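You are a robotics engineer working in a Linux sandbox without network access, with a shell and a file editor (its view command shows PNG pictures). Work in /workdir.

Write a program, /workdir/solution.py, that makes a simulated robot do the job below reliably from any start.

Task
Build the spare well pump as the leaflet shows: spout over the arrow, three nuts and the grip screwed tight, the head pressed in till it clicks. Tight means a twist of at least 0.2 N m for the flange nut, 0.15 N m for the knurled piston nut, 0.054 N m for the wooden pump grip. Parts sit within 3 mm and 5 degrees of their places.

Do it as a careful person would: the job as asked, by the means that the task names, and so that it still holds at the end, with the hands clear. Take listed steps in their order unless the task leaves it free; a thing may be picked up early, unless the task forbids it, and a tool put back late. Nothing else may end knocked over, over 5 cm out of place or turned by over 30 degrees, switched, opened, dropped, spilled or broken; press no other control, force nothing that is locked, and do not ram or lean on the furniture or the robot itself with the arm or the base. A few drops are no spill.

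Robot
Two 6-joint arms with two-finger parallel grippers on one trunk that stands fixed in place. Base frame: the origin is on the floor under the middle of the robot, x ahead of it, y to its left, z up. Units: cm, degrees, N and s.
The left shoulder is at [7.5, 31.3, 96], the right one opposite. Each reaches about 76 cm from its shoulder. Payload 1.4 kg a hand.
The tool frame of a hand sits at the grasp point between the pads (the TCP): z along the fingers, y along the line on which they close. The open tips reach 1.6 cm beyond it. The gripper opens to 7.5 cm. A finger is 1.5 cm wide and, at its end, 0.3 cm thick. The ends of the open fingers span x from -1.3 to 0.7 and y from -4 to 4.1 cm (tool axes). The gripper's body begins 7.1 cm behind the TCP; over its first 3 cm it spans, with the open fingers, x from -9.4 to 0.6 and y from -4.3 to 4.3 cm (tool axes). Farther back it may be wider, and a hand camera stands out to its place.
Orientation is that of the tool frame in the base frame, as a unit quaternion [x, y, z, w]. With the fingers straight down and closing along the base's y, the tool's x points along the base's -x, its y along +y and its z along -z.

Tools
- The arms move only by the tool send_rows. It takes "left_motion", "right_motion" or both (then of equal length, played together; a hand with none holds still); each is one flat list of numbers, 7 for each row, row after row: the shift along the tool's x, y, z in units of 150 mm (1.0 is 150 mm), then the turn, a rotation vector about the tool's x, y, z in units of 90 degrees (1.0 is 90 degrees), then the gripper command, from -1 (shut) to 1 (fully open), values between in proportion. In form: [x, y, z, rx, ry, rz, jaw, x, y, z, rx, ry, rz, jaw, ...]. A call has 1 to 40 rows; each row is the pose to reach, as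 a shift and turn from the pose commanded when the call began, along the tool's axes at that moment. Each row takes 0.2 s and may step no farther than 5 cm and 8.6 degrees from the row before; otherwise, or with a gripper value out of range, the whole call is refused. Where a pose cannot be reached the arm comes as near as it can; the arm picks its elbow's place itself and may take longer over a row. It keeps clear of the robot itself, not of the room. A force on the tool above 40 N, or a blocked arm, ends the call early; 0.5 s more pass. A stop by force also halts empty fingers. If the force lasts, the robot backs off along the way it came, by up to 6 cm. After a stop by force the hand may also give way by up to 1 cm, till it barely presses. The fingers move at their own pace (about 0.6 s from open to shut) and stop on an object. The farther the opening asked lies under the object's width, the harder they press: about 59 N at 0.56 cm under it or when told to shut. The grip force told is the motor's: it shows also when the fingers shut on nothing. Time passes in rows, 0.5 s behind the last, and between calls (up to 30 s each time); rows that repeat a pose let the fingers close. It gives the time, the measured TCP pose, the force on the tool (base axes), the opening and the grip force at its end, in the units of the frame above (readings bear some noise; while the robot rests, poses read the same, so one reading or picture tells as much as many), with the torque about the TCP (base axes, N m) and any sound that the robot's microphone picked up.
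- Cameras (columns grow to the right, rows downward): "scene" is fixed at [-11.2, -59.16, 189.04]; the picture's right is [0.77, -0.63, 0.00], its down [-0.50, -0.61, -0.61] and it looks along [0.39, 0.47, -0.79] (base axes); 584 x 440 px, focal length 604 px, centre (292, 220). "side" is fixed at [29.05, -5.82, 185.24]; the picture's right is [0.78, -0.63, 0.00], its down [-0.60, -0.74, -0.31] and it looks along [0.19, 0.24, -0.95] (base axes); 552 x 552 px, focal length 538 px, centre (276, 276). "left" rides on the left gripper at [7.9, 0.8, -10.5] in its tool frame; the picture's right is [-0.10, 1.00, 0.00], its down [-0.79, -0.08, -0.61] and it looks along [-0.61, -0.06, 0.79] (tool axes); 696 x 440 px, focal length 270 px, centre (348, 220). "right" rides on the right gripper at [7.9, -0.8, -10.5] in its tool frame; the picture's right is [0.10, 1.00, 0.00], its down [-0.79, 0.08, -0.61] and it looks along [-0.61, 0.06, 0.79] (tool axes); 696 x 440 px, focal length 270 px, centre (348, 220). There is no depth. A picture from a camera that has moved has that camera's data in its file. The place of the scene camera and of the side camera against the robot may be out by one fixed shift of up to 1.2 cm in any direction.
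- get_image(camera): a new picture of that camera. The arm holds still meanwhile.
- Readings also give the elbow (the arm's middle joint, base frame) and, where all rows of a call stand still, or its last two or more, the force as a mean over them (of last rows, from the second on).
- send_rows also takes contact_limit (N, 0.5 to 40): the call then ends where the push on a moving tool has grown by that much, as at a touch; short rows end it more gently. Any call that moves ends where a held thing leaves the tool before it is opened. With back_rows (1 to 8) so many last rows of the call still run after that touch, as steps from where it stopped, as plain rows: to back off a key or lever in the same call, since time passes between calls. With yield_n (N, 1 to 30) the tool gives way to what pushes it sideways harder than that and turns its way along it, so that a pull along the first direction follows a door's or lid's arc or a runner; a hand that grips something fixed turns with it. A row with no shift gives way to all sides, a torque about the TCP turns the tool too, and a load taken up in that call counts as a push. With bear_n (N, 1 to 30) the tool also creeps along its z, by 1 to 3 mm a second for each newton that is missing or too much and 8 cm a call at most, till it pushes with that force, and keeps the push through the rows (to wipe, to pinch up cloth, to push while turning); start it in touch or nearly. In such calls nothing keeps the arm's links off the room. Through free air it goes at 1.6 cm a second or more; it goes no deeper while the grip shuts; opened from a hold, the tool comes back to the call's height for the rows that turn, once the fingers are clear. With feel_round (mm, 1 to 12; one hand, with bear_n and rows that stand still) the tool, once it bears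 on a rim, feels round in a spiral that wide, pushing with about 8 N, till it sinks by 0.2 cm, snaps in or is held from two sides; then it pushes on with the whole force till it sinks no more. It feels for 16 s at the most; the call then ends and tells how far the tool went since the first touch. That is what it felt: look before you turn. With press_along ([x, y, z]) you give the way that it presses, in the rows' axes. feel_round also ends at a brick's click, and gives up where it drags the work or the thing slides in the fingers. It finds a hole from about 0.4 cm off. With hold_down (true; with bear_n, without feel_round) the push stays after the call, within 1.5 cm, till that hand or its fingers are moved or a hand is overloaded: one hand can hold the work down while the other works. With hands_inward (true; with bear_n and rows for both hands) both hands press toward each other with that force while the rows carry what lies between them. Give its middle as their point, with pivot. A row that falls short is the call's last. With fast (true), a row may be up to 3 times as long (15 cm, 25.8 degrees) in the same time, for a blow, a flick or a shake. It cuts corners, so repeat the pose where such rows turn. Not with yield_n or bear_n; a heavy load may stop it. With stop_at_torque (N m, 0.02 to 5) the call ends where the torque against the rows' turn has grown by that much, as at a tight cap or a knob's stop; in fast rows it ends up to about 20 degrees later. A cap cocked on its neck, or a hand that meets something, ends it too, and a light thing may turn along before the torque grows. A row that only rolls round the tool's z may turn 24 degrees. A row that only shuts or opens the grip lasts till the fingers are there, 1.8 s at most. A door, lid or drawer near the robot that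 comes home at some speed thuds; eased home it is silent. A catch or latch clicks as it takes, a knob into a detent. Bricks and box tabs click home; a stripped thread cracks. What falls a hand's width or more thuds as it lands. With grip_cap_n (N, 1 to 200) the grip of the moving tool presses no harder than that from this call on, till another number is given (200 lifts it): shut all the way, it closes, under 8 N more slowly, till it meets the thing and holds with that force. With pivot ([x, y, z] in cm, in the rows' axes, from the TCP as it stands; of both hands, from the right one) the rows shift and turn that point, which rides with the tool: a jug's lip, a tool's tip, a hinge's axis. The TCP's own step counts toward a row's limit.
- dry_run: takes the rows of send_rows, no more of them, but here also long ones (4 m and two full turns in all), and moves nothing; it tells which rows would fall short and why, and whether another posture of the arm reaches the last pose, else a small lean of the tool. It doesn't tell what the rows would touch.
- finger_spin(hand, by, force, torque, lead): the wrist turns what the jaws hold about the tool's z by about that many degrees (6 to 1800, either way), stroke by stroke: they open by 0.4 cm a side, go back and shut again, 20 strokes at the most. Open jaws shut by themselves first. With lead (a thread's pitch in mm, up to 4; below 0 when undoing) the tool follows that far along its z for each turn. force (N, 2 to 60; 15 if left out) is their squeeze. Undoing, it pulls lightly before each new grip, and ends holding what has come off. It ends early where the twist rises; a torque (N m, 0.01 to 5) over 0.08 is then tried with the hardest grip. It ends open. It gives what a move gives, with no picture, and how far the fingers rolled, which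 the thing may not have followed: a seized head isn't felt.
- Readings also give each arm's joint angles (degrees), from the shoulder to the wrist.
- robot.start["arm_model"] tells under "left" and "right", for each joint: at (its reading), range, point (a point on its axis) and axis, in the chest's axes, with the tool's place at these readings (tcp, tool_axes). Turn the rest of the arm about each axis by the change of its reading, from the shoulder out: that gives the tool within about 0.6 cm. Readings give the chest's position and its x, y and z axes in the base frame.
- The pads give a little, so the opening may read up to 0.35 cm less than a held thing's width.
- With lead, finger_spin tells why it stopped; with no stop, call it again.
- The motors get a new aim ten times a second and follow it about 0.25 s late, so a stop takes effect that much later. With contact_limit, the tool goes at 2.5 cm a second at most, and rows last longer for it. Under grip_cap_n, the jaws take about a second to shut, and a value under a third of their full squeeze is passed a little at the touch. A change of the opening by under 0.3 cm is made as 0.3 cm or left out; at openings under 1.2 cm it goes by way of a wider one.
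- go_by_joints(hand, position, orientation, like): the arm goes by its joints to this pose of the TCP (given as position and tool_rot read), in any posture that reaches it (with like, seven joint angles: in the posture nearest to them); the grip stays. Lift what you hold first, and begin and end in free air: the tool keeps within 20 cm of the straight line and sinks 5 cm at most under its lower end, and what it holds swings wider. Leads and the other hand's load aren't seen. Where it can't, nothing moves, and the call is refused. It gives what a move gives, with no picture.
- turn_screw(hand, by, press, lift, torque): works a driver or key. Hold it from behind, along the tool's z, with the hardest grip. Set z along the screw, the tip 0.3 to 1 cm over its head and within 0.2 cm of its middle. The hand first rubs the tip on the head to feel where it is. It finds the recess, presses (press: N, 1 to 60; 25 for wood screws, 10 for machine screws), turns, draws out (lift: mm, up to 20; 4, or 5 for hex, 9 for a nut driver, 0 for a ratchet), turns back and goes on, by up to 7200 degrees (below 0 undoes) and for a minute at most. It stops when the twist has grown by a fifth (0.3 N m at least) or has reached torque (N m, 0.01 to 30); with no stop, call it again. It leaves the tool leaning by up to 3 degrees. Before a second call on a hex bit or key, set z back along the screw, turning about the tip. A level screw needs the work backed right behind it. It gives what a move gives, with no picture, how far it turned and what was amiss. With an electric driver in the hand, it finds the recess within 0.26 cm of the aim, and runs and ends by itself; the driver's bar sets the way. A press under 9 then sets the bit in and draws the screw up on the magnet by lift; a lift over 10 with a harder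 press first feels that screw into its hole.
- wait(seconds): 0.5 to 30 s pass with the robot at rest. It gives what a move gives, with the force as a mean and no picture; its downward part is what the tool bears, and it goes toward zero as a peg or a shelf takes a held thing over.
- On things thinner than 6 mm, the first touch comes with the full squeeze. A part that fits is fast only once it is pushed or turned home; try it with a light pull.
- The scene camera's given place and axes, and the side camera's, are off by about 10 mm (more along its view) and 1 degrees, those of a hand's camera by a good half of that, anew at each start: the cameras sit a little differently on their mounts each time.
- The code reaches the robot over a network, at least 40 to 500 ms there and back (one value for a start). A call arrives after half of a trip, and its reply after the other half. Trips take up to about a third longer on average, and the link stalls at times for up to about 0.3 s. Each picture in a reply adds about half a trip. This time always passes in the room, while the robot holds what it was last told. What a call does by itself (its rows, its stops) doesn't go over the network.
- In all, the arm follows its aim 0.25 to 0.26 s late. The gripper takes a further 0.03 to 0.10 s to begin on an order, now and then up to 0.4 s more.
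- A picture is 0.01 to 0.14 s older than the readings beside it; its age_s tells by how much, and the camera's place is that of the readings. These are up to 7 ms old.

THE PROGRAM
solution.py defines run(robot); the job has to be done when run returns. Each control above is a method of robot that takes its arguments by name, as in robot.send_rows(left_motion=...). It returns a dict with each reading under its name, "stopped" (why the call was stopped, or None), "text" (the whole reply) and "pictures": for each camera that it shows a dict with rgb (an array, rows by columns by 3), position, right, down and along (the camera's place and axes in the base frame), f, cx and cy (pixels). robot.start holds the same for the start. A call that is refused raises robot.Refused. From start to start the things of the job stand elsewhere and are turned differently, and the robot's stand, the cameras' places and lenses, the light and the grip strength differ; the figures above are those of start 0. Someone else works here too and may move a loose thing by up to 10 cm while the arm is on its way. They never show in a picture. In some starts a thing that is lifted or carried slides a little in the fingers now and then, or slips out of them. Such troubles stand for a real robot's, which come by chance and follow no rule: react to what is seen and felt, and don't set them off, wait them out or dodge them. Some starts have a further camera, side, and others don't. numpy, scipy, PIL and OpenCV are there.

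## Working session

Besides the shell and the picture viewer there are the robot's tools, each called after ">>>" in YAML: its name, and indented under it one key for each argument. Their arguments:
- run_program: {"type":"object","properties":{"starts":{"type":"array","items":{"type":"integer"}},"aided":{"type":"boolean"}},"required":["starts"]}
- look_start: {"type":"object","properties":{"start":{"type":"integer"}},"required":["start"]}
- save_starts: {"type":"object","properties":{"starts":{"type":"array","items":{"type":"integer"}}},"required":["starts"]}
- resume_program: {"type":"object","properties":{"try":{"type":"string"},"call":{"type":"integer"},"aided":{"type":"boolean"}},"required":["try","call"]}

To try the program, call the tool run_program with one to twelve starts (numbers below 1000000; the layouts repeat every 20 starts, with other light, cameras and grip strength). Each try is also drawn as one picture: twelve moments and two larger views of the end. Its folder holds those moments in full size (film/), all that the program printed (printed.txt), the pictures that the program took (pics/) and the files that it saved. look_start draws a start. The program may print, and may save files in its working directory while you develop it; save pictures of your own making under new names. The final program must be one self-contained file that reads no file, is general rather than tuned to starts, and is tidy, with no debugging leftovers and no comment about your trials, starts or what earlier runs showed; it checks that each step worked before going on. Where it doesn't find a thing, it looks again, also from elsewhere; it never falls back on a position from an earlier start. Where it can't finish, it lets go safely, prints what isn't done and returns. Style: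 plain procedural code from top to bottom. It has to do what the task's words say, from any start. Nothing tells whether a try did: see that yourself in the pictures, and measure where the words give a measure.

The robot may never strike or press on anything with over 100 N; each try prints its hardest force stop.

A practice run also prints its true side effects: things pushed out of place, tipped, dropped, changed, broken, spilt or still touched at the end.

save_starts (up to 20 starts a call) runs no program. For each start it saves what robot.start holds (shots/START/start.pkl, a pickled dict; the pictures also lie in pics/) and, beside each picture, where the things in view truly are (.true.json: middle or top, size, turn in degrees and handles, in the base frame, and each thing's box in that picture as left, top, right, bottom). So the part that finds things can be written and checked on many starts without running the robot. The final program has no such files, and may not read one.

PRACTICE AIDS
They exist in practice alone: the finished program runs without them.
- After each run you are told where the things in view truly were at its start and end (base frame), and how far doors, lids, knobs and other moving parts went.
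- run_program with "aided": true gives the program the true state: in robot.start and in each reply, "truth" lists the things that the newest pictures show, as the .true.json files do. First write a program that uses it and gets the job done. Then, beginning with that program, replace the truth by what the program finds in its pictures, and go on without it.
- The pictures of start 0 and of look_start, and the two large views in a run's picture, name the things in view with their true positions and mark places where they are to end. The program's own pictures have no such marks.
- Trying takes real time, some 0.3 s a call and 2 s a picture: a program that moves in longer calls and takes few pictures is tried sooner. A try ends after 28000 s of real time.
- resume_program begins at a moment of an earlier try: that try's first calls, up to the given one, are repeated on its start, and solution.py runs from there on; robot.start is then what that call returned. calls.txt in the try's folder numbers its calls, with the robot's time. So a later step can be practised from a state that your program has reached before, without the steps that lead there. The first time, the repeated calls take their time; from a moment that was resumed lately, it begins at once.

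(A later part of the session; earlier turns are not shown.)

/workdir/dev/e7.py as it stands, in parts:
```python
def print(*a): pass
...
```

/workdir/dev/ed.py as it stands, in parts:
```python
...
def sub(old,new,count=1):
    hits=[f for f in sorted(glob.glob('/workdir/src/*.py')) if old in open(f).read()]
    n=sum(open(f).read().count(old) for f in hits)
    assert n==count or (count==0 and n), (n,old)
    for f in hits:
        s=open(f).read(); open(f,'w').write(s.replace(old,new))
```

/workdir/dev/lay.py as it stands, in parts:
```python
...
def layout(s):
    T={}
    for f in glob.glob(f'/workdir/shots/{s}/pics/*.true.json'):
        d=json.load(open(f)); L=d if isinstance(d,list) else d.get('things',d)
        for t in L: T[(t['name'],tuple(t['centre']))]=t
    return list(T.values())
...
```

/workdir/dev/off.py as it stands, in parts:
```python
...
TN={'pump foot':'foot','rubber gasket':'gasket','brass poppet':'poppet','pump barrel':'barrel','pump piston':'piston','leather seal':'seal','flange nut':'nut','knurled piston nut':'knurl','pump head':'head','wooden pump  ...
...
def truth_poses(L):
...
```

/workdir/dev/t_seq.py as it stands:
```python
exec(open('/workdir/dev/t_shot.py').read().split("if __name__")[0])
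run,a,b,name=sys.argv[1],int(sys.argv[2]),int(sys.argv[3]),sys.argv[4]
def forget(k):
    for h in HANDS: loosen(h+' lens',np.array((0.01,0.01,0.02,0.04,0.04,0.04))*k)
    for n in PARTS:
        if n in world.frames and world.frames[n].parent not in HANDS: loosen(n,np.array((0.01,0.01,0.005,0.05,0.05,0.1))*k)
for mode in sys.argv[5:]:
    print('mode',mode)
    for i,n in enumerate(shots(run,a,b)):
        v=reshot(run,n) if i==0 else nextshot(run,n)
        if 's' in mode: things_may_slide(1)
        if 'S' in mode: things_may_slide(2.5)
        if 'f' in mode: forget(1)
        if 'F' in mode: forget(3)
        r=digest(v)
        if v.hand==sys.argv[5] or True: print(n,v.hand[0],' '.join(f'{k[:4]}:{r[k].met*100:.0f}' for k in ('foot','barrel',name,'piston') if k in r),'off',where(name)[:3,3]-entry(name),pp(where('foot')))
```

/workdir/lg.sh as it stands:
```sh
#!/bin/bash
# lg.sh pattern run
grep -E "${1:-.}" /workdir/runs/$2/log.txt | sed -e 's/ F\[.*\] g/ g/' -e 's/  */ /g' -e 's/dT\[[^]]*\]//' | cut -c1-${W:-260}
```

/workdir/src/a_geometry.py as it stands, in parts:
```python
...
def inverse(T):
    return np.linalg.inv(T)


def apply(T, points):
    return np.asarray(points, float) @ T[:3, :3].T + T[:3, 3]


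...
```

```bash
cd /workdir && f() { sed -e 's/lag\[[^]]*\] \[[^]]*\]//' | cut -c1-200; }; W=300 ./lg.sh "." 051_start13 | awk '/^>>>> put the seal/{c++} c==1' | f | head -24; echo ...;  W=300 ./lg.sh "." 051_start13 | f | grep -B9 -m1 '!!!!'; grep -E "^    seal" runs/051_start13/log.txt; grep -A14 -E "^>>>> put the seal" runs/051_start{1,9,15}/log.txt | grep -E "reach|seal d\[|grip_cap" | sed -E 's/.*(reach.*|seal d\[.*| g[0-9].*)/\1/'
```

```text
>>>> put the seal on
>> reach right seal (34.60 -29.92 75.24 h80.1 p30.2 r-9.5)
#549 t774 r n10 (33.96 -31.91 78.77 h80.0 p30.2 r-9.8)  g6.01/0.1 
#550 look r  boar:438/96 head:673/99 grip:326/87 foot:154/96 seal:252/51 righ:226/100 |
>> expect seal 252/0.51/0.92
#551 t776 r n2 (34.47 -31.10 76.63 h80.2 p30.1 r-9.6)  g6.01/0.1 
#552 look r  boar:439/93 head:668/98 grip:340/88 foot:136/96 righ:231/98 seal:269/49/t67! |
#553 t777 r n1 (34.91 -30.32 75.29 h80.1 p30.2 r-9.7)  g6.01/0.0 
#554 t778 r n1 (34.55 -30.13 75.17 h80.1 p30.0 r-9.4)  g6.01/0.0 
#555 t781 r n3 (34.65 -30.17 75.19 h80.2 p30.1 r-9.6)  g4.28/13.8 {'grip_cap_n': 15} 
#556 t782 r n2 (34.60 -30.31 78.59 h80.2 p29.9 r-9.2)  g4.28/14.2 
#557 look r  boar:433/98 head:687/97 grip:434/92 foot:184/97 seal:306/90 righ:217/98 | seal d[-0.27 0.18 0.37] off[-16.84 -32.75 -19.09] tilt2.2
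>> expect seal 306/0.90/0.70
!!!! Trouble('the seal has swung too far in the fingers') ['thread_on', 'bring_in', 'fetch']
>> free_hands 
>> set_down right seal
>> free_hands 
>> set_down right seal
>> free_hands 
>> set_down right seal
>> free_hands 
>> set_down right seal
>> free_hands 
>> set_down right seal
...
>> lay foot (48.34 1.89 73.33 tilt0.6@-81 yaw-165.6)
>> expect foot 1869/0.96/0.99
>> drag stud1 [ 4.56 2.16 -0. ] left foot (48.16 2.11 73.32 tilt0.5@-97 yaw-164.9) guess (50.98 4.04 73.32 tilt0.5@-112 yaw179.7)
>> reach left stud1 (46.51 8.70 79.13 h-104.9 p39.5 r-0.1)
#83 t133 l n1 (47.56 -4.49 81.71 h-9.8 p39.7 r0.7)  g2.52/0.1 ['left hand out of reach, approached as far as the arm can: row 1 (row 1: the arm would meet the other arm; short by 1.0 cm and 0.0 degree
>> park right
#84 t134 r n7 (35.67 -15.85 78.99 h-44.8 p49.6 r0.1)  g4.43/0.0 ['right hand out of reach, approached as far as the arm can: row 1 (row 1: the arm would meet the other arm; short by 1.7 cm and 0.0 deg
#85 t136 r n7 (35.67 -15.85 78.98 h-44.9 p49.8 r-0.0)  g4.43/0.0 ['right hand out of reach, approached as far as the arm can: row 1 (row 1: the arm would meet the other arm; short by 1.2 cm and 7.0 de
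#86 t138 r n7 (35.67 -15.86 78.98 h-44.9 p49.8 r-0.0)  g4.43/0.0 ['right hand out of reach, approached as far as the arm can: row 1 (row 1: the arm would meet the other arm; short by 1.3 cm and 7.0 de
!!!! Trouble('the right hand finds no free way') ['place_foot', 'drag', 'reach', 'travel', 'park', 'travel']
    seal (34.94 -30.44 72.94 tilt20.5@114 yaw-0.4) None 
    seal (34.92 -30.09 72.95 tilt19.0@113 yaw-0.1) None 
reach right seal (62.20 -24.38 75.22 h23.7 p36.3 r0.3)
 g4.19/13.3 {'grip_cap_n': 15}  
seal d[0.03 0.01 0.14] off[  8.09 -26.43 -19.4 ] tilt2.3
reach right seal (37.11 -37.59 75.37 h42.5 p42.6 r7.4)
 g4.21/12.5 {'grip_cap_n': 15}  
seal d[-0.08 -0.18  0.07] off[-15.07 -39.98 -19.12] tilt2.1
reach right seal (68.35 -25.98 74.81 h-22.8 p41.4 r28.3)
```

```bash
cd /workdir && grep -E "^    piston" runs/051_start1/log.txt | sed -n '1p;7,9p'; cat dev/off.py | head -40; cat dev/t_find.py; ls shots | tr '\n' ' '; ls runs | tail -30 | tr '\n' ' '
```

```text
    piston (44.76 -35.35 73.23 tilt0.2@140 yaw0.1) None 
    piston (44.74 -35.38 73.27 tilt0.3@21 yaw0.5) None 
    piston (44.77 -35.35 73.27 tilt0.2@18 yaw0.6) None 
    piston depth 10.20 (-0.05 -0.10 6.06 tilt0.1@-59 yaw-170.6)
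import pickle,glob,sys,os,time
def load(*parts):
    return '\n'.join(open(f).read() for p in parts for f in sorted(glob.glob(f'/workdir/src/{p}*.py')))
exec(compile(load('[a-z]'),'sol','exec'))
np.set_printoptions(precision=2, suppress=True, linewidth=180)
TN={'pump foot':'foot','rubber gasket':'gasket','brass poppet':'poppet','pump barrel':'barrel','pump piston':'piston','leather seal':'seal','flange nut':'nut','knurled piston nut':'knurl','pump head':'head','wooden pump grip':'grip','pump board':'board'}
MID={'foot':(-0.7,0,3.2),'gasket':(0,0,.15),'poppet':(0,0,1.62),'barrel':(2.65,0,6.22),'piston':(0,0,8.25),'seal':(0,0,.7),'nut':(0,0,.8),'knurl':(0,0,1.3),'head':(0,0,1.38),'grip':(0,0,1.94),'board':(0,0,0)}
def truth_poses(L):
    out={}
    for t in L:
        n=TN[t['name']]; T=shift(*t['centre'])@turn(Z,t['yaw']-90)@shift(*-np.array(MID[n]))
        if n=='nut':
            n='nut1' if 'nut1' not in out or norm(out['nut1'][0][:3,3]-T[:3,3])<0.5 else 'nut2'
        out[n]=(T,t.get('tilt',0))
    if 'head' in out and 'gasket' in out and 'board' not in out:
        G=out['gasket'][0]; B=G@shift(-10,29,-0.8); out['board']=(B,0)
    if 'board' in out and out['board'][0][0,0]<0: out['board']=(out['board'][0]@turn(Z,180),0)
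    return out
def draw(view,names=None,k=2,gamma=1):
    im=cv2.resize((view.rgb[:,:,::-1]**gamma*255).astype(np.uint8),None,fx=k,fy=k,interpolation=cv2.INTER_CUBIC)
    bodies=scene_bodies({})
    for (body,T),(idx,o) in zip(bodies,visible_edges(view,bodies,bodies)):
        if body is CARRIAGE or not len(idx): continue
        for u in trace(view,body,T,idx).pixels: cv2.circle(im,tuple(((u+0.5)*k-0.5).round().astype(int)),0 if k<3 else 1,(0,255,0),-1)
    return im[::-1,::-1].copy()
def rep(r): return ' '.join(f'{n}:{v.size:.0f}/{v.met:.2f}/{v.tint:.2f}' for n,v in r.items())
def shot(f):
    hand,state,pic=pickle.load(open(f,'rb')); pic['rgb']=cv2.imdecode(pic['rgb'],1); return hand,pickle.loads(state),pic
def ck(path):
    d=pickle.load(open('/workdir/runs/'+path,'rb')); d.pop('calls'); vars(world).update(d)
def hp(T):
    return f'({T[0,3]:.2f} {T[1,3]:.2f} {T[2,3]:.2f} h{heading_of(T):.1f} p{between(T[:3,2],-Z):.1f} r{np.degrees(np.arcsin(T[2,1])):.1f})'
def pp(T): return f'({T[0,3]:.2f} {T[1,3]:.2f} {T[2,3]:.2f} tilt{between(T[:3,2],Z):.1f}@{bearing(T[:3,2]):.0f} yaw{bearing(T[:3,0]):.1f})'
from off import *
from lay import layout
out={}
for d in sorted(glob.glob('../runs/009_*')+glob.glob('../runs/007_*')):
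    s=int(d.split('start')[1])
    if len(sys.argv)>1 and str(s) not in sys.argv: continue
    L=pickle.load(open(d+'/log.pkl','rb'))
    st=L[-1][1] if L[-1][0]=='start' else pickle.load(open(f'../shots/{s}/start.pkl','rb'))
    L=[l for l in L if l[0]!='start']; t0=time.time()
    start_filter(st); TP=truth_poses(layout(s%20)); V=[]
    for tag,r,last in L:
        h=list(r['pictures'])[0]
        for k in HANDS: note_pose(k,read_pose(last,k)); world.gap[k]=last[k+'_finger_gap']
        v=new_view(h,r['pictures'][h]); paint(v); v.raw=r['pictures'][h]['rgb']
        V.append(v)
    t1=time.time(); R=survey(V); t2=t3=time.time()
    B=TP['board'][0]@inverse(where('board')); txt=''
    for n in PARTS:
        if n not in world.frames: txt+=f' {n}:MISSING'; continue
        T=B@where(n); mid=MID[n.rstrip('12')]
        e=min(norm(apply(T,mid)-apply(TP[m][0],mid)) for m in TP if m.rstrip('12')==n.rstrip('12'))
        txt+=f' {n[:3]} {e:.2f}'+(f'/t{between(T[:3,2],Z):.0f}v{TP[n][1]}' if TP[n][1]>3 or between(T[:3,2],Z)>2 else '')+(f'/y{wrap(bearing(T[:3,0])-bearing(TP[n][0][:3,0])):.0f}' if n in('foot','barrel') else '')
    print(s,f'{t1-t0:.0f}+{t2-t1:.0f}+{t3-t2:.0f}s',txt); print('     poor:',[(i,n,round(float(x.met),2),round(float(x.tint),2)) for i,r in enumerate(R) for n,x in r.items() if poor(x)])
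    print('     lens',*[step_of(inverse(LENS[h])@world.frames[h+' lens'].T) for h in HANDS],'fingers',np.array([r[v.hand].met for v,r in zip(V,R)]))
    out[s]=([dict(hand=v.hand,raw=v.raw,T=v.T,read=v.read[v.hand],gap=v.gap[v.hand],lens=world.frames[v.hand+' lens'].T.copy(),met=np.mean([x.met for x in r.values()])) for v,r in zip(V,R)],{n:where(n) for n in world.frames if n in SHAPES})
    if len(sys.argv)>1:
        for i,v in enumerate(V): cv2.imwrite(f'../v/b{i}.png',draw(v))
if len(sys.argv)==1: pickle.dump(out,open('boot.pkl','wb'))
0 1 10 11 12 13 14 15 16 17 18 19 2 3 4 5 6 7 8 9 034_start1 035_start1 036_start1 037_start1 038_start1 039_start1 040_start1 041_start1 042_start1 043_start1 044_start1 045_start1 046_start1 047_start0 047_start13 047_start2 047_start6 048_start1 048_start13 048_start15 048_start9 049_start1 049_start13 049_start15 049_start9 050_start1 051_start1 051_start13 051_start15 051_start9 
```

```bash
cd /workdir && cat dev/mock.py dev/mall.sh
```

```text
exec(open('/workdir/dev/off.py').read())
from lay import layout
import traceback
class Refused(Exception): pass
class Fake:
    Refused=Refused
    def __init__(s,st):
        s.start=st; s.T={h:read_pose(st,h) for h in HANDS}; s.gap=dict.fromkeys(HANDS,7.5); s.t=0; s.calls=0; s.looks=0; s.low=9
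    def send_rows(s,**k):
        s.calls+=1; r=dict(stopped=None,text='')
        for h in HANDS:
            m=k.get(h+'_motion')
            if m:
                m=np.array(m).reshape(-1,7)
                if len(m)>40: raise Refused('too many rows')
                prev=np.eye(4); f=3 if k.get('fast') else 1
                for row in m:
                    P=pose(row[:6]*(15,15,15,90,90,90)); d=step_of(inverse(prev)@P); prev=P
                    if norm(d[:3])>5*f or norm(d[3:])>8.6*f or abs(row[6])>1: raise Refused(f'step {d}')
                    room=joints(h,s.T[h]@P)[1]
                    if room<-1: print('   out of reach',h,hp(s.T[h]@P),room); r['text']+='out of reach'; break
                    last=P
                s.T[h]=s.T[h]@last if room>=-1 else s.T[h]; g=(m[-1,6]+1)/2*7.5; n=len(m)
                w=world.grasp[h].width if h in world.grasp else getattr(s,'expect_w',{}).get(h,0)
                s.gap[h]=max(g,w-0.15) if not (h in world.grasp and world.grasp[h].part=='gasket') else g
        s.t+=0.2*n+0.7
        for h in HANDS:
            r[h+'_position']=s.T[h][:3,3]; r[h+'_tool_rot']=Rotation.from_matrix(s.T[h][:3,:3]).as_quat(); r[h+'_finger_gap']=s.gap[h]
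            r[h+'_grip_force']=6; r[h+'_wrist_torque']=[0,0,0.3 if s.gap[h]<0.05 else 0]
        return r
ARM_GUESS[:]=0; GIVE[:]=0
good=SimpleNamespace(size=100,met=1,tint=1)
class All(dict):
    def __contains__(s,k): return True
    def __getitem__(s,k): return good
def look(hand):
    world.robot.looks+=1; world.robot.t+=0.6; return SimpleNamespace(report=All(),hand=hand)
picture=look
def find_foot(hand,guess,stud): lay('foot',guess); world.robot.looks+=1
def find_on_seat(name,views): seat(name,SEATS[name].rest,np.ones(6)*0.1)
_shut=shut_on
def shut_on(hand,grasp,squeeze):
    world.robot.expect_w={hand:grasp.width}; _shut(hand,grasp,squeeze); world.robot.expect_w={}
_three=three_strokes
def three_strokes(jobs):
    _three(jobs)
    for j in jobs.values():
        if j.key!='neck': seat(j.key,min(depth_of(j.key)+(j.first-j.last)*3*0.85/360*0.15,SEATS[j.key].home),np.ones(6)*0.1)
def twist_grip(hand,holder,_f=twist_grip): _f(hand,holder); return 1
def push(hand,st,force,_f=push):
    world.clicked|=norm(force)>24; return _f(hand,st,force)
def wrap_log(name,fmt):
    f=globals()[name]
    def g(*a,**k):
        if V: print('     ',name,fmt(*a))
        return f(*a,**k)
    globals()[name]=g
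V='-v' in sys.argv
wrap_log('reach',lambda h,k,hold:f'{h} {k} {hp(where(GRASPS[k].part)@hold)}')
wrap_log('drag',lambda k,w,h,hold:f'{k} {w} {h} foot {where("foot")[:2,3]} {bearing(where("foot")[:3,0]):.0f}')
wrap_log('begin_strokes',lambda h,j:f'{h} {j.key} {j.first} {j.last} p{between(j.hold[:3,2],-Z):.0f}')
_sd=set_down
def set_down(h,*a):
    n=world.grasp[h].part; _sd(h,*a); MOVED.append(n[:4]+'(%.0f,%.0f)'%tuple(where(n)[:2,3]))
    if V: print('      set_down',MOVED[-1])
_dr=drag
def drag(*a): _dr(*a); MOVED.append('D'+a[2][0])
MOVED=[]
wrap_log('park',lambda h,*a:h)
def setup(s):
    st=pickle.load(open(f'/workdir/shots/{s}/start.pkl','rb')); begin(Fake(st)); L=layout(s); TP=truth_poses(L)
    set_frame('board',None,TP['board'][0],np.zeros(6)); world.frames['board'].T[2,3]=BOARD_TOP
    for n in PARTS:
        T,tilt=TP[n]
        if tilt>50:
            t=[t for t in L if TN[t['name']]==n][0]; T=shift(*t['centre'])@turn(Z,t['yaw'])@turn(Y,tilt)@shift(*-np.array(MID[n]))
            if n=='piston' and inside_board(T[:3,3])>inside_board(apply(T,(0,0,16))) and '-f' in sys.argv: T=turn(Z,180,t['centre'])@T
        elif tilt>5:
            c=apply(T,MID[n]); loc=apply(inverse(TP['board'][0]),c); out=TP['board'][0][:3,:3]@(np.array([np.sign(loc[0]),0,0]) if 16-abs(loc[0])<42-abs(loc[1]) else np.array([0,np.sign(loc[1]),0]))
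            T=turn(np.cross(Z,out),tilt,c)@T
        lay(n,T)
    world.reserved=world.fixtures=[(SHAPES[n],where(n)) for n in ('gasket','grip')]; world.surveys=1
if __name__=='__main__':
  last=int(os.environ.get('N',99))
  for s in [int(a) for a in sys.argv[1:] if a.isdigit()] or range(20):
    MOVED.clear(); setup(s); t0=time.time(); out=[]
    try:
        step=STEPS[0]; park_both()
        for step in STEPS[:last]:
            t=world.robot.t
            if V: print('  ',step.label)
            step.action(); out.append(round(world.robot.t-t))
        park_both(); print(s,'ok',*MOVED,f"foot {where('foot')[:2,3]} {bearing(where('foot')[:3,0]):.0f} t{world.robot.t:.0f} calls {world.robot.calls} looks {world.robot.looks} cpu {time.time()-t0:.0f}",flush=True)
    except (Trouble,Refused) as e:
        print(s,'FAIL',*MOVED,step.label,e,[f.name for f in traceback.extract_tb(e.__traceback__)[1:]],f"foot {where('foot')[:2,3]} {bearing(where('foot')[:3,0]):.0f}",flush=True)
#!/bin/bash
cd /workdir/dev; export OMP_NUM_THREADS=1
(timeout 570 python mock.py 0 1 2 3 4 5 6 7 8 9 $@ > /tmp/m0.txt 2>&1 & timeout 570 python mock.py 10 11 12 13 14 15 16 17 18 19 $@ > /tmp/m1.txt 2>&1; wait); cat /tmp/m0.txt /tmp/m1.txt
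```

```bash
cd /workdir && cp -r src v/src_old_2 && cd dev && cat ed.py && python - <<'E'
from ed import sub
sub('''            rows = edge.rows * weights[:, None]
            information += J.T @ (rows.T @ edge.rows) @ J
            pull += J.T @ (rows.T @ misses)
''','''            sums = np.c_[edge.rows, outline].T @ (np.c_[edge.rows, outline, misses] * weights[:, None])
            # An outline may show a little too wide or too narrow, which must not be taken for nearness.
            sums -= np.outer(sums[:, 6], sums[6]) / (sums[6, 6] + (0.3 + 0.02 * view.f / edge.depth.mean()) ** -2)
            information += J.T @ sums[:6, :6] @ J
            pull += J.T @ sums[:6, 7]
''')
E
cd ..; (OMP_NUM_THREADS=1 python dev/t_ent.py a r > v/e1.txt 2>&1 &  OMP_NUM_THREADS=1 python dev/t_ent.py p pf > v/e2.txt 2>&1; wait); cat v/e1.txt v/e2.txt
```

```text
import glob
def sub(old,new,count=1):
    hits=[f for f in sorted(glob.glob('/workdir/src/*.py')) if old in open(f).read()]
    n=sum(open(f).read().count(old) for f in hits)
    assert n==count or (count==0 and n), (n,old)
    for f in hits:
        s=open(f).read(); open(f,'w').write(s.replace(old,new))
a in: mean [-0.02 -0.02] sd [0.1  0.07] rms 0.124 met 0.931
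     nut1(-4,-6) nut2(1,-4) seal(-0,5) knur(-7,-1) head(-11,4) grip(-6,7) nut1(-7,-5) nut2(-2,-15) seal(-0,-6) knur(-2,-8) head(-10,-2) grip(-9,-1) nut1(-3,-6) nut2(4,-9) seal(-12,1) knur(36,16) nut1(-5,1) nut2(-2,-5)
r in: mean [-0.03 -0.02] sd [0.05 0.06] rms 0.088 met 0.933
     nut1(-4,-6) nut2(1,-4) seal(-5,7) knur(-5,2) head(-11,-1) grip(-6,11) nut1(-7,-5) nut2(-2,-15) seal(-3,-6) knur(-2,-4) head(-13,-4) grip(-6,-5) nut1(-3,-6) nut2(4,-9) seal(-4,2) knur(9,9) nut1(-5,1) nut2(-2,-5)
p in: mean [-0.04  0.01] sd [0.1  0.07] rms 0.132 met 0.939
     nut1(-6,2) nut2(2,0) seal(7,4) knur(-7,2) head(-11,-2) grip(-6,12) nut1(-8,3) nut2(-6,-15) seal(-8,-7) knur(-5,-9) head(-12,-3) grip(-10,-2) nut1(-6,1) nut2(-1,-1) seal(-16,4) knur(31,19) nut1(-13,4) nut2(-1,-4)
pf in: mean [-0.05  0.  ] sd [0.09 0.06] rms 0.116 met 0.940
     nut1(-7,5) nut2(3,2) seal(5,7) knur(-6,3) head(-12,-2) grip(-2,11) nut1(-11,2) nut2(-11,-12) seal(-5,-7) knur(-1,-6) head(-10,-6) grip(-9,-5) nut1(-12,2) nut2(3,-4) seal(-14,5) knur(21,9) nut1(-15,4) nut2(-5,-1)
```

```bash
cd /workdir && (OMP_NUM_THREADS=1 python dev/t_ent.py rs rp > v/e1.txt 2>&1 &  OMP_NUM_THREADS=1 python dev/t_ent.py rf rpf > v/e2.txt 2>&1; wait); cat v/e1.txt v/e2.txt; python dev/t_seq.py 051_start1 197 235 nut1 a f | cut -c1-80
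```

```text
rs in: mean [-0.03  0.02] sd [0.15 0.13] rms 0.202 met 0.937
     nut1(-15,1) nut2(3,1) seal(54,0) knur(-10,2) head(-12,49) grip(-6,12) nut1(-14,1) nut2(-8,-16) seal(-2,-7) knur(6,-4) head(-8,-5) grip(2,-7) nut1(0,3) nut2(-8,-3) seal(-1,2) knur(-13,11) nut1(-14,7) nut2(-1,-4)
rp in: mean [ 0.   -0.01] sd [0.2  0.05] rms 0.203 met 0.938
     nut1(-6,2) nut2(2,0) seal(10,4) knur(-7,2) head(-12,-1) grip(73,1) nut1(-8,3) nut2(-6,-15) seal(-6,-7) knur(-5,-5) head(-11,-5) grip(-8,-4) nut1(-6,1) nut2(-1,-1) seal(-13,5) knur(24,7) nut1(-13,4) nut2(-1,-4)
rf in: mean [-0.03 -0.02] sd [0.06 0.07] rms 0.099 met 0.937
     nut1(-3,2) nut2(1,-2) seal(8,9) knur(-4,2) head(-12,-1) grip(-3,8) nut1(-7,-6) nut2(-8,-14) seal(-3,-6) knur(-1,-6) head(-10,-5) grip(-5,-6) nut1(-5,-8) nut2(5,-12) seal(-14,5) knur(12,7) nut1(-3,3) nut2(-5,-2)
rpf in: mean [0.04 0.02] sd [0.27 0.13] rms 0.304 met 0.938
     nut1(-7,5) nut2(3,2) seal(9,51) knur(-6,2) head(-12,-1) grip(78,0) nut1(-11,2) nut2(-11,-12) seal(-5,-7) knur(76,-8) head(-11,-5) grip(-9,-5) nut1(-12,2) nut2(3,-4) seal(-14,5) knur(18,7) nut1(-15,4) nut2(-5,-1)
mode a
197 r foot:97 barr:95 nut1:72 off [-0.39  0.29  2.13] (54.22 2.10 73.22 tilt0.4@
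198 l foot:87 barr:90 nut1:98 pist:88 off [-0.32  0.36  2.14] (54.22 2.10 73.22 
207 r foot:93 barr:94 nut1:92 off [0.02 0.01 0.24] (54.22 2.10 73.22 tilt0.4@11 
208 l foot:79 barr:89 nut1:97 pist:98 off [0.04 0.05 0.22] (54.22 2.10 73.22 til
217 r foot:92 barr:96 nut1:85 off [-0.01  0.03  0.36] (54.22 2.10 73.22 tilt0.4@
218 l foot:88 barr:89 nut1:96 pist:94 off [-0.03  0.03  0.35] (54.22 2.09 73.22 
220 r foot:97 barr:97 nut1:42 off [-0.11 -0.12 -0.33] (54.22 2.09 73.22 tilt0.4@
221 l foot:81 barr:86 nut1:97 pist:90 off [-0.06 -0.14 -0.27] (54.22 2.09 73.22 
223 r foot:92 barr:96 nut1:74 off [-0.08 -0.08  0.65] (54.22 2.09 73.22 tilt0.4@
224 l foot:79 barr:85 nut1:98 pist:93 off [-0.08 -0.04  0.59] (54.22 2.09 73.22 
231 r foot:91 barr:96 nut1:95 off [ 0.01 -0.02  0.33] (54.22 2.09 73.22 tilt0.4@
232 l foot:79 barr:88 nut1:98 pist:98 off [0.03 0.   0.32] (54.22 2.09 73.22 til
234 r foot:95 barr:96 nut1:41 off [-0.03 -0.2  -0.31] (54.22 2.09 73.22 tilt0.4@
235 l foot:83 barr:76 nut1:96 pist:92 off [ 0.01 -0.21 -0.25] (54.22 2.09 73.22 
mode f
197 r foot:96 barr:95 nut1:65 off [-0.37  0.27  2.11] (54.22 2.10 73.22 tilt0.4@
198 l foot:90 barr:90 nut1:95 pist:89 off [-0.31  0.36  2.13] (54.21 2.08 73.22 
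207 r foot:94 barr:95 nut1:96 off [ 0.03 -0.01  0.23] (54.21 2.10 73.23 tilt0.4@
208 l foot:89 barr:88 nut1:97 pist:98 off [0.06 0.05 0.2 ] (54.21 2.08 73.24 til
217 r foot:95 barr:97 nut1:89 off [0.03 0.02 0.35] (54.21 2.09 73.24 tilt0.4@28 
218 l foot:92 barr:89 nut1:97 pist:96 off [0.02 0.03 0.34] (54.21 2.09 73.24 til
220 r foot:95 barr:97 nut1:39 off [-0.05 -0.13 -0.34] (54.21 2.09 73.24 tilt0.4@
221 l foot:94 barr:87 nut1:97 pist:88 off [ 0.01 -0.13 -0.3 ] (54.20 2.08 73.25 
223 r foot:93 barr:98 nut1:80 off [-0.   -0.07  0.62] (54.20 2.09 73.25 tilt0.4@
224 l foot:94 barr:91 nut1:98 pist:92 off [-0.02 -0.03  0.56] (54.21 2.08 73.26 
231 r foot:93 barr:96 nut1:95 off [ 0.09 -0.02  0.3 ] (54.20 2.09 73.26 tilt0.4@
232 l foot:92 barr:89 nut1:98 pist:96 off [0.1 0.  0.3] (54.20 2.08 73.26 tilt0.
234 r foot:95 barr:96 nut1:42 off [ 0.05 -0.2  -0.33] (54.20 2.09 73.26 tilt0.4@
235 l foot:92 barr:87 nut1:95 pist:93 off [ 0.12 -0.21 -0.28] (54.18 2.08 73.26 
```

```bash
cd /workdir && for s in 1 9; do awk '/^>>>> press the head/{c++} /^>>>> screw/{c=9} c==1' runs/051_start$s/log.txt | sed -e 's/  */ /g' | tail -16 | grep -v -E "^>>|^==" | sed -E 's/dT\[[^]]*\] //; s/ (barr|left|righ|boar|foot|nut1|nut2|grip):[^ ]*//g' | cut -c1-210; echo; done; grep -h -i -E "force|blocked|stopp" runs/051_start*/log.txt | cut -c1-330 | head -5
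```

```text
#1755 t2470 r n1 (53.83 1.80 91.92 h39.8 p44.7 r-0.1) lag[-0.31 -0.04 -0.09] [-0.4 0.2 -0.2] F[2.4, 1.4, -0.8] T[-0.03, 0.05, 0.02] g5.69/57.1 
#1756 t2470 r n1 (53.84 1.77 91.76 h39.8 p44.6 r-0.1) lag[-0.28 -0.05 -0.19] [-0.5 0.4 -0.3] F[-1.2, -0.9, -0.7] T[-0.01, 0.02, 0.0] g5.69/56.9 
#1757 look l head:168/98 | head d[-0.03 -0.02 0.02] off[-0.03 -0.13 -5.98] tilt0.5
#1758 look r head:626/97 pist:158/96 | head d[-0.03 0.02 -0. ] off[-0.11 -0.16 -5.98] tilt0.5
#1759 t2472 r n1 (53.81 1.78 91.77 h39.9 p44.6 r-0.0) lag[-0.34 -0.07 -0.16] [-0.5 0.5 -0.3] F[0.2, -0.6, 0.0] T[-0.06, 0.01, -0.03] g5.69/56.6 
#1760 t2474 r n6 (53.81 1.79 91.31 h40.0 p45.3 r0.1) lag[-0.34 -0.06 0.17] [-0. 0.1 -0.1] F[-2.2, -1.1, 7.2] T[0.04, -0.06, -0.01] g5.69/57.0 
#1761 t2476 r n9 (53.47 1.67 90.65 h40.0 p44.7 r0.3) lag[2.86 2.01 3.14] [ 5.9 -8.5 0.2] F[0.6, 0.5, 14.1] T[0.04, -0.12, -0.04] g5.69/57.2 
#1762 t2478 r n6 (53.21 1.60 90.01 h40.0 p44.1 r0.4) lag[4.63 3.29 4.16] [ 9. -13.2 0.4] F[3.6, 2.3, 14.9] T[0.17, 0.02, 0.08] g5.69/56.9 ['heard: snap']
#1763 t2481 r n12 (53.67 1.95 90.87 h39.9 p45.7 r0.2) lag[-0.14 0.16 -0.11] [ 0.6 -0.3 -0.1] F[1.9, 0.8, -3.0] T[0.15, 0.01, 0.04] g5.69/57.1 
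#1764 t2482 r n2 (53.66 1.80 90.87 h39.8 p45.5 r0.3) lag[-0.15 0.01 -0.11] [ 0.5 -0. -0.2] F[-0.2, 0.2, -1.8] T[0.04, -0.04, 0.0] g7.49/0.1 {'grip_cap_n': 200} 
#1765 t2484 r n3 (51.45 -0.08 93.55 h39.7 p45.6 r0.3) lag[-0.02 -0.04 -0.13] [ 0.1 -0.1 -0.1] F[2.3, 1.7, -0.3] T[0.02, -0.03, -0.01] g7.49/0.0 
#1766 look l head:256/97 pist:100/90 |
#1767 look r head:450/97 pist:153/93 |
 head depth 6.90 (0.00 0.01 15.63 tilt0.2@-32 yaw-166.0)

#678 t975 r n1 (52.10 2.52 91.86 h39.8 p45.0 r0.6) lag[-0.3 -0.18 -0.15] [-0.4 0.5 -0.1] F[1.1, 1.1, -0.4] T[-0.03, -0.01, -0.01] g5.69/50.2 
#679 t976 r n1 (52.10 2.56 91.84 h39.9 p45.0 r0.4) lag[-0.31 -0.16 -0.15] [-0.3 0.5 -0.1] F[-0.7, -0.5, -0.5] T[-0.04, 0.03, -0.03] g5.69/49.7 
#680 look l head:178/94 | head d[ 0.01 -0. 0.02] off[-0.03 -0.03 -5.96] tilt0.7
#681 look r head:591/99 pist:146/92 | head d[-0. 0.01 0.01] off[-0.07 -0.04 -5.95] tilt0.4
#682 t978 r n1 (52.17 2.53 91.74 h40.1 p45.5 r0.3) lag[-0.24 -0.17 -0.24] [-0.4 0.3 0.1] F[4.6, 3.3, -0.6] T[-0.04, 0.06, -0.05] g5.69/50.2 
#683 t980 r n6 (52.16 2.50 91.38 h40.2 p45.7 r0.3) lag[-0.25 -0.21 0.2 ] [-0.3 0.2 0.1] F[-1.6, -1.4, 5.6] T[0.07, -0.07, -0.03] g5.69/49.9 
#684 t982 r n9 (51.84 2.40 90.67 h40.1 p44.6 r0.3) lag[2.64 2.01 3.04] [ 5.6 -7.6 0.3] F[-1.0, -0.1, 15.7] T[0.09, -0.05, 0.04] g5.69/49.8 
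#685 t984 r n6 (51.64 2.19 89.97 h39.9 p43.6 r0.1) lag[4.3 3.15 3.99] [ 8.4 -11.8 0.3] F[1.6, 1.6, 17.0] T[0.02, -0.06, 0.03] g5.69/49.8 ['heard: snap']
#686 t987 r n11 (52.08 2.52 90.86 h40.0 p45.3 r0.2) lag[-0.07 -0.03 -0.15] [-0.1 -0. -0. ] F[0.2, 0.1, -0.9] T[-0.02, -0.07, 0.01] g5.69/50.2 
#687 t988 r n2 (52.09 2.54 90.95 h40.0 p45.2 r0.2) lag[-0.06 -0.01 -0.06] [-0.2 0.1 0. ] F[0.7, 0.2, -0.7] T[0.0, -0.02, 0.0] g7.49/0.0 {'grip_cap_n': 200} 
#688 t989 r n2 (49.97 0.78 93.71 h39.7 p45.4 r0.2) lag[ 0.05 0.06 -0.06] [ 0.1 -0.2 -0.3] F[4.2, 4.0, 0.1] T[-0.01, -0.01, -0.03] g7.49/0.1 
#689 look l head:291/98 pist:107/90 |
#690 look r head:421/96 pist:146/69 |
 head depth 6.93 (0.14 0.07 15.67 tilt0.4@-98 yaw-169.5)

#1262 t1848 r n14 (52.33 -5.19 79.74 h28.4 p51.5 r0.2) lag[-0.9  -0.44 -0.43] [-1.5  3.3  3.4] F[-3.7, -2.3, 5.4] T[-0.14, -0.03, -0.11] g2.3/56.9  stopped in row 12 (right hand): the force on the tool passed its limit at 44 N (the readings are from after the stop); the commanded pose is now the measured one 
```

```bash
cd /workdir/dev && cat > t_edge.py <<'E'
exec(open('/workdir/dev/off.py').read())
from lay import layout
for s in range(20):
    Ls=layout(s); TP=truth_poses(Ls); B=TP['board'][0]; o=[]
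    for t in Ls:
        n=TN[t['name']]
        if n=='board': continue
        loc=apply(inverse(B),t['centre']); ins=min(16-abs(loc[0]),42-abs(loc[1]))
        if ins<3 or t.get('tilt',0)>2: o.append(f"{n} in{ins:.1f} z{t['centre'][2]:.1f} t{t.get('tilt',0)}")
    print(s,'; '.join(o))
E
python t_edge.py
```

```text
0 seal in2.6 z73.9 t0; knurl in0.7 z74.5 t0
1 seal in1.7 z73.9 t0
2 knurl in-2.8 z73.2 t90
3 seal in-0.9 z73.5 t28
4 poppet in-1.6 z73.6 t0; seal in0.8 z73.9 t0
5 seal in0.7 z73.9 t0
6 
7 seal in-1.2 z73.4 t24
8 poppet in0.9 z74.8 t0; seal in-0.6 z73.7 t33
9 piston in-11.7 z73.2 t97; seal in2.0 z73.9 t0; knurl in-1.7 z73.3 t0
10 seal in-0.5 z73.7 t33
11 piston in0.9 z81.4 t0; seal in1.1 z73.9 t0; knurl in2.4 z74.5 t0
12 seal in-0.5 z73.7 t36; knurl in2.2 z74.5 t0
13 poppet in-2.3 z73.6 t0; seal in0.8 z73.9 t0; knurl in2.7 z74.5 t0
14 seal in-1.4 z73.4 t23
15 piston in1.8 z81.4 t0; seal in-0.8 z73.6 t28; knurl in-3.0 z73.2 t90
16 poppet in-1.0 z73.6 t0
17 poppet in-2.3 z73.6 t0; seal in2.6 z73.9 t0
18 poppet in-1.7 z73.6 t0
19 poppet in-1.2 z73.6 t0; piston in-11.4 z73.2 t96
```

```bash
cd /workdir; ls; wc -l src/*; cat mk.sh; cat dev/hook.py
```

```text
__pycache__
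dev
lg.sh
mk.sh
pics
runs
shots
solution.py
src
start0
v
   185 src/a_geometry.py
    78 src/b_shapes.py
    66 src/c_arm.py
   131 src/d_estimate.py
   212 src/e_vision.py
   194 src/f_find.py
   104 src/g_plan.py
   164 src/h_move.py
   413 src/i_handle.py
   126 src/j_screw.py
   132 src/k_foot.py
   209 src/l_steps.py
   148 src/m_run.py
  2162 total
#!/bin/bash
cd /workdir; cat src/[a-z]*.py dev/hook.py dev/$1.py > solution.py; python -m py_compile solution.py


# ================= dev hooks
import pickle, os, time, json
np.set_printoptions(precision=2, suppress=True, linewidth=200)
DEV = SimpleNamespace(calls=0, log=None, truth=None, n=0, save=True, t0=time.time())
TN={'pump foot':'foot','rubber gasket':'gasket','brass poppet':'poppet','pump barrel':'barrel','pump piston':'piston','leather seal':'seal','flange nut':'nut','knurled piston nut':'knurl','pump head':'head','wooden pump grip':'grip','pump board':'board'}
def L(*a):
    if DEV.log is None: DEV.log = open('log.txt', 'w')
    print(*a, file=DEV.log, flush=True)
def P(*a):
    print(*a); L(*a)
def extra(r):
    return [l for l in r['text'].split('\n') if l.strip() and not l.startswith(('t:', 'left_', 'right_', 'chest', 'left joints allow', 'right joints allow', 'stops so far', 'stopped in'))]
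def hp(T):
    return f'({T[0,3]:.2f} {T[1,3]:.2f} {T[2,3]:.2f} h{heading_of(T):.1f} p{between(T[:3,2],-Z):.1f} r{np.degrees(np.arcsin(T[2,1])):.1f})'
class Rob:
    def __init__(s, r): s.r = r; s.start = r.start; s.Refused = r.Refused
    def __getattr__(s, n):
        f = getattr(s.r, n)
        def g(**k):
            DEV.calls += 1
            r = f(**k); DEV.last = r
            if 'truth' in r and r['truth']: DEV.truth = r['truth']
            if n == 'get_image': DEV.pic = r['pictures'][k['camera']]
            return r
        return g
_send = send
def send(legs, **o):
    d = _send(legs, **o); r = world.reply
    for h, rows in legs.items():
        e = world.read[h] @ inverse(rows[-1][0])
        L(f"#{DEV.calls} t{r['t']:.0f} {h[0]} n{len(rows)} {hp(where(h))} lag{world.read[h][:3,3]-rows[-1][0][:3,3]} {step_of(e)[3:].round(1)} F{r[h+'_force']} T{r[h+'_wrist_torque']} g{r[h+'_finger_gap']}/{r[h+'_grip_force']}", o or '', r['stopped'] or '', extra(r) or '')
    return d
def draw(view, k=2):
    im = cv2.resize((view.rgb[:,:,::-1]**0.8*255).astype(np.uint8), None, fx=k, fy=k, interpolation=cv2.INTER_CUBIC)
    bodies = scene_bodies({})
    for (body,T),(idx,o) in zip(bodies, visible_edges(view,bodies,bodies)):
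        if body is CARRIAGE or not len(idx): continue
        for u in trace(view,body,T,idx).pixels: cv2.circle(im,tuple(((u+0.5)*k-0.5).round().astype(int)),1,(0,255,0),-1)
    return im[::-1,::-1].copy()
def rep(r): return ' '.join(f'{n[:4]}:{v.size:.0f}/{v.met*100:.0f}'+(f'/t{v.tint*100:.0f}!' if poor(v) else '') for n,v in r.items() if v.size>60 or n in HANDS)
def pp(T): return f'({T[0,3]:.2f} {T[1,3]:.2f} {T[2,3]:.2f} tilt{between(T[:3,2],Z):.1f}@{bearing(T[:3,2]):.0f} yaw{bearing(T[:3,0]):.1f})'
_look = look
def look(hand):
    before = where(hand); bh = {n: where(n) for h in HANDS for n in carried(h)[:1] if n in SEATS}
    v = _look(hand)
    L(f'#{DEV.calls} look {hand[0]} dT{step_of(inverse(before)@where(hand))}', rep(v.report), '|', *[f'{n} d{where(n)[:3,3]-T[:3,3]} off{where(n)[:3,3]-entry(n)} tilt{between(where(n)[:3,2],Z):.1f}' for n,T in bh.items()])
    if DEV.save: cv2.imwrite(f'o{DEV.calls:04d}.jpg', draw(v))
    return v
def truth(*names):
    for t in DEV.truth or ():
        if TN.get(t['name']) in names or not names: P('   truth', {k: v for k, v in t.items() if k not in ('box', 'size')})
def checkpoint(tag):
    d = dict(vars(world)); d.pop('robot'); d['calls'] = DEV.calls
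    pickle.dump(d, open(f'ck_{tag}.pkl', 'wb')); P(f"== {tag} call {DEV.calls} t {world.reply['t']:.0f} real {time.time()-DEV.t0:.0f}")
def restore(robot, path):
    d = pickle.load(open('/workdir/runs/' + path, 'rb')); DEV.calls = d.pop('calls'); vars(world).update(d); world.robot = Rob(robot); note(robot.start); world.grasp = getattr(world, 'grasp', {})
def snap(cam):
    world.robot.get_image(camera=cam)
_picture = picture
def picture(hand):
    d = dict(vars(world)); d.pop('robot'); d['reply'] = {k: v for k, v in d['reply'].items() if k != 'pictures'}
    d.pop('views', None); d.pop('done', None)
    state = pickle.dumps(d)
    v = _picture(hand)
    if DEV.save:
        pic = dict(DEV.pic); pic['rgb'] = cv2.imencode('.png', np.asarray(pic['rgb']), [cv2.IMWRITE_PNG_COMPRESSION, 1])[1]
        pickle.dump((hand, state, pic), open(f's{DEV.calls:04d}.pkl', 'wb'))
    return v
def rel(n, b='foot'): P(n, 'on', b, pp(inverse(where(b)) @ where(n)))

def _logged(name, fmt):
    f = globals()[name]
    def g(*a, **k):
        L(f'>> {name}', fmt(*a)); return f(*a, **k)
    globals()[name] = g
_logged('reach', lambda h, k, hold: f'{h} {k} {hp(where(GRASPS[k].part) @ hold)}')
_logged('drag', lambda k, w, h, hold: f'{k} {w} {h} foot {pp(where("foot"))} guess {pp(dragged(where("foot"), k, w)[-1])}')
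_logged('find_foot', lambda h, g, s: f'guess {pp(g)}')
_logged('begin_strokes', lambda h, j: f'{h} {j.key} {j.first} {j.last} p{between(j.hold[:3,2],-Z):.0f}')
_logged('set_down', lambda h, *a: f'{h} {world.grasp[h].part}')
_logged('park', lambda h, *a: h)
_logged('watch', lambda h, *a: h)
_logged('enter', lambda h, n, *a: f'{h} {n}')
_logged('free_hands', lambda: '')
_logged('search', lambda n, v: n)
_logged('expect', lambda n, *v: n + ' ' + ' '.join(f'{x.report[n].size:.0f}/{x.report[n].met:.2f}/{x.report[n].tint:.2f}' for x in v if n in x.report))
_logged('lay', lambda n, T: f'{n} {pp(T)}')
_logged('seat', lambda n, d, *a: f'{n} {d:.2f}')
_survey = survey
def survey(views):
    _survey(views)
    for n in PARTS:
        if n in world.frames: L('   ', n, pp(where(n)), world.frames[n].parent, world.misses[n] or '')
    checkpoint(f'survey{world.surveys}')
def _step(i, step):
    f = step.action
    def g():
        L(f'>>>> {step.label}')
        try: f()
        except Exception as e:
            import traceback; L('!!!!', repr(e), [x.name for x in traceback.extract_tb(e.__traceback__) if x.name != 'g']); raise
        if step.part in SEATS: L('   ', step.part, f'depth {depth_of(step.part):.2f}', pp(inverse(where('foot')) @ where(step.part)))
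        checkpoint(f's{i}', i)
        if i == DEV.stop: raise Stop()
    step.action = g
class Stop(Exception): pass
DEV.stop = 99
for _i, _s in enumerate(STEPS): _step(_i, _s)
def checkpoint(tag, i=None):
    d = dict(vars(world)); d.pop('robot'); d['calls'] = DEV.calls
    d['reply'] = {k: v for k, v in d['reply'].items() if k != 'pictures'}
    d['done'] = [STEPS.index(s) for s in world.done] + ([i] if i is not None else [])
    d['grasp'] = {h: [k for k in GRASPS if GRASPS[k] is g][0] for h, g in world.grasp.items()}
    pickle.dump(d, open(f'ck_{tag}.pkl', 'wb')); L(f"== {tag} call {DEV.calls} t {world.reply['t']:.0f} real {time.time()-DEV.t0:.0f}")
def restore(robot, path):
    d = pickle.load(open('/workdir/runs/' + path, 'rb')); DEV.calls = d.pop('calls'); vars(world).update(d); world.robot = Rob(robot); note(robot.start)
    world.done = [STEPS[i] for i in world.done]; world.grasp = {h: GRASPS[k] for h, k in world.grasp.items()}
_run = run
def full(robot, stop=99, resume=None):
    global begin
    DEV.stop = stop
    if resume:
        begin = lambda r: restore(robot, resume)
    try: _run(Rob(robot))
    except Stop: pass
    print(f"t {world.reply['t']:.0f} calls {DEV.calls} real {time.time()-DEV.t0:.0f}")
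```

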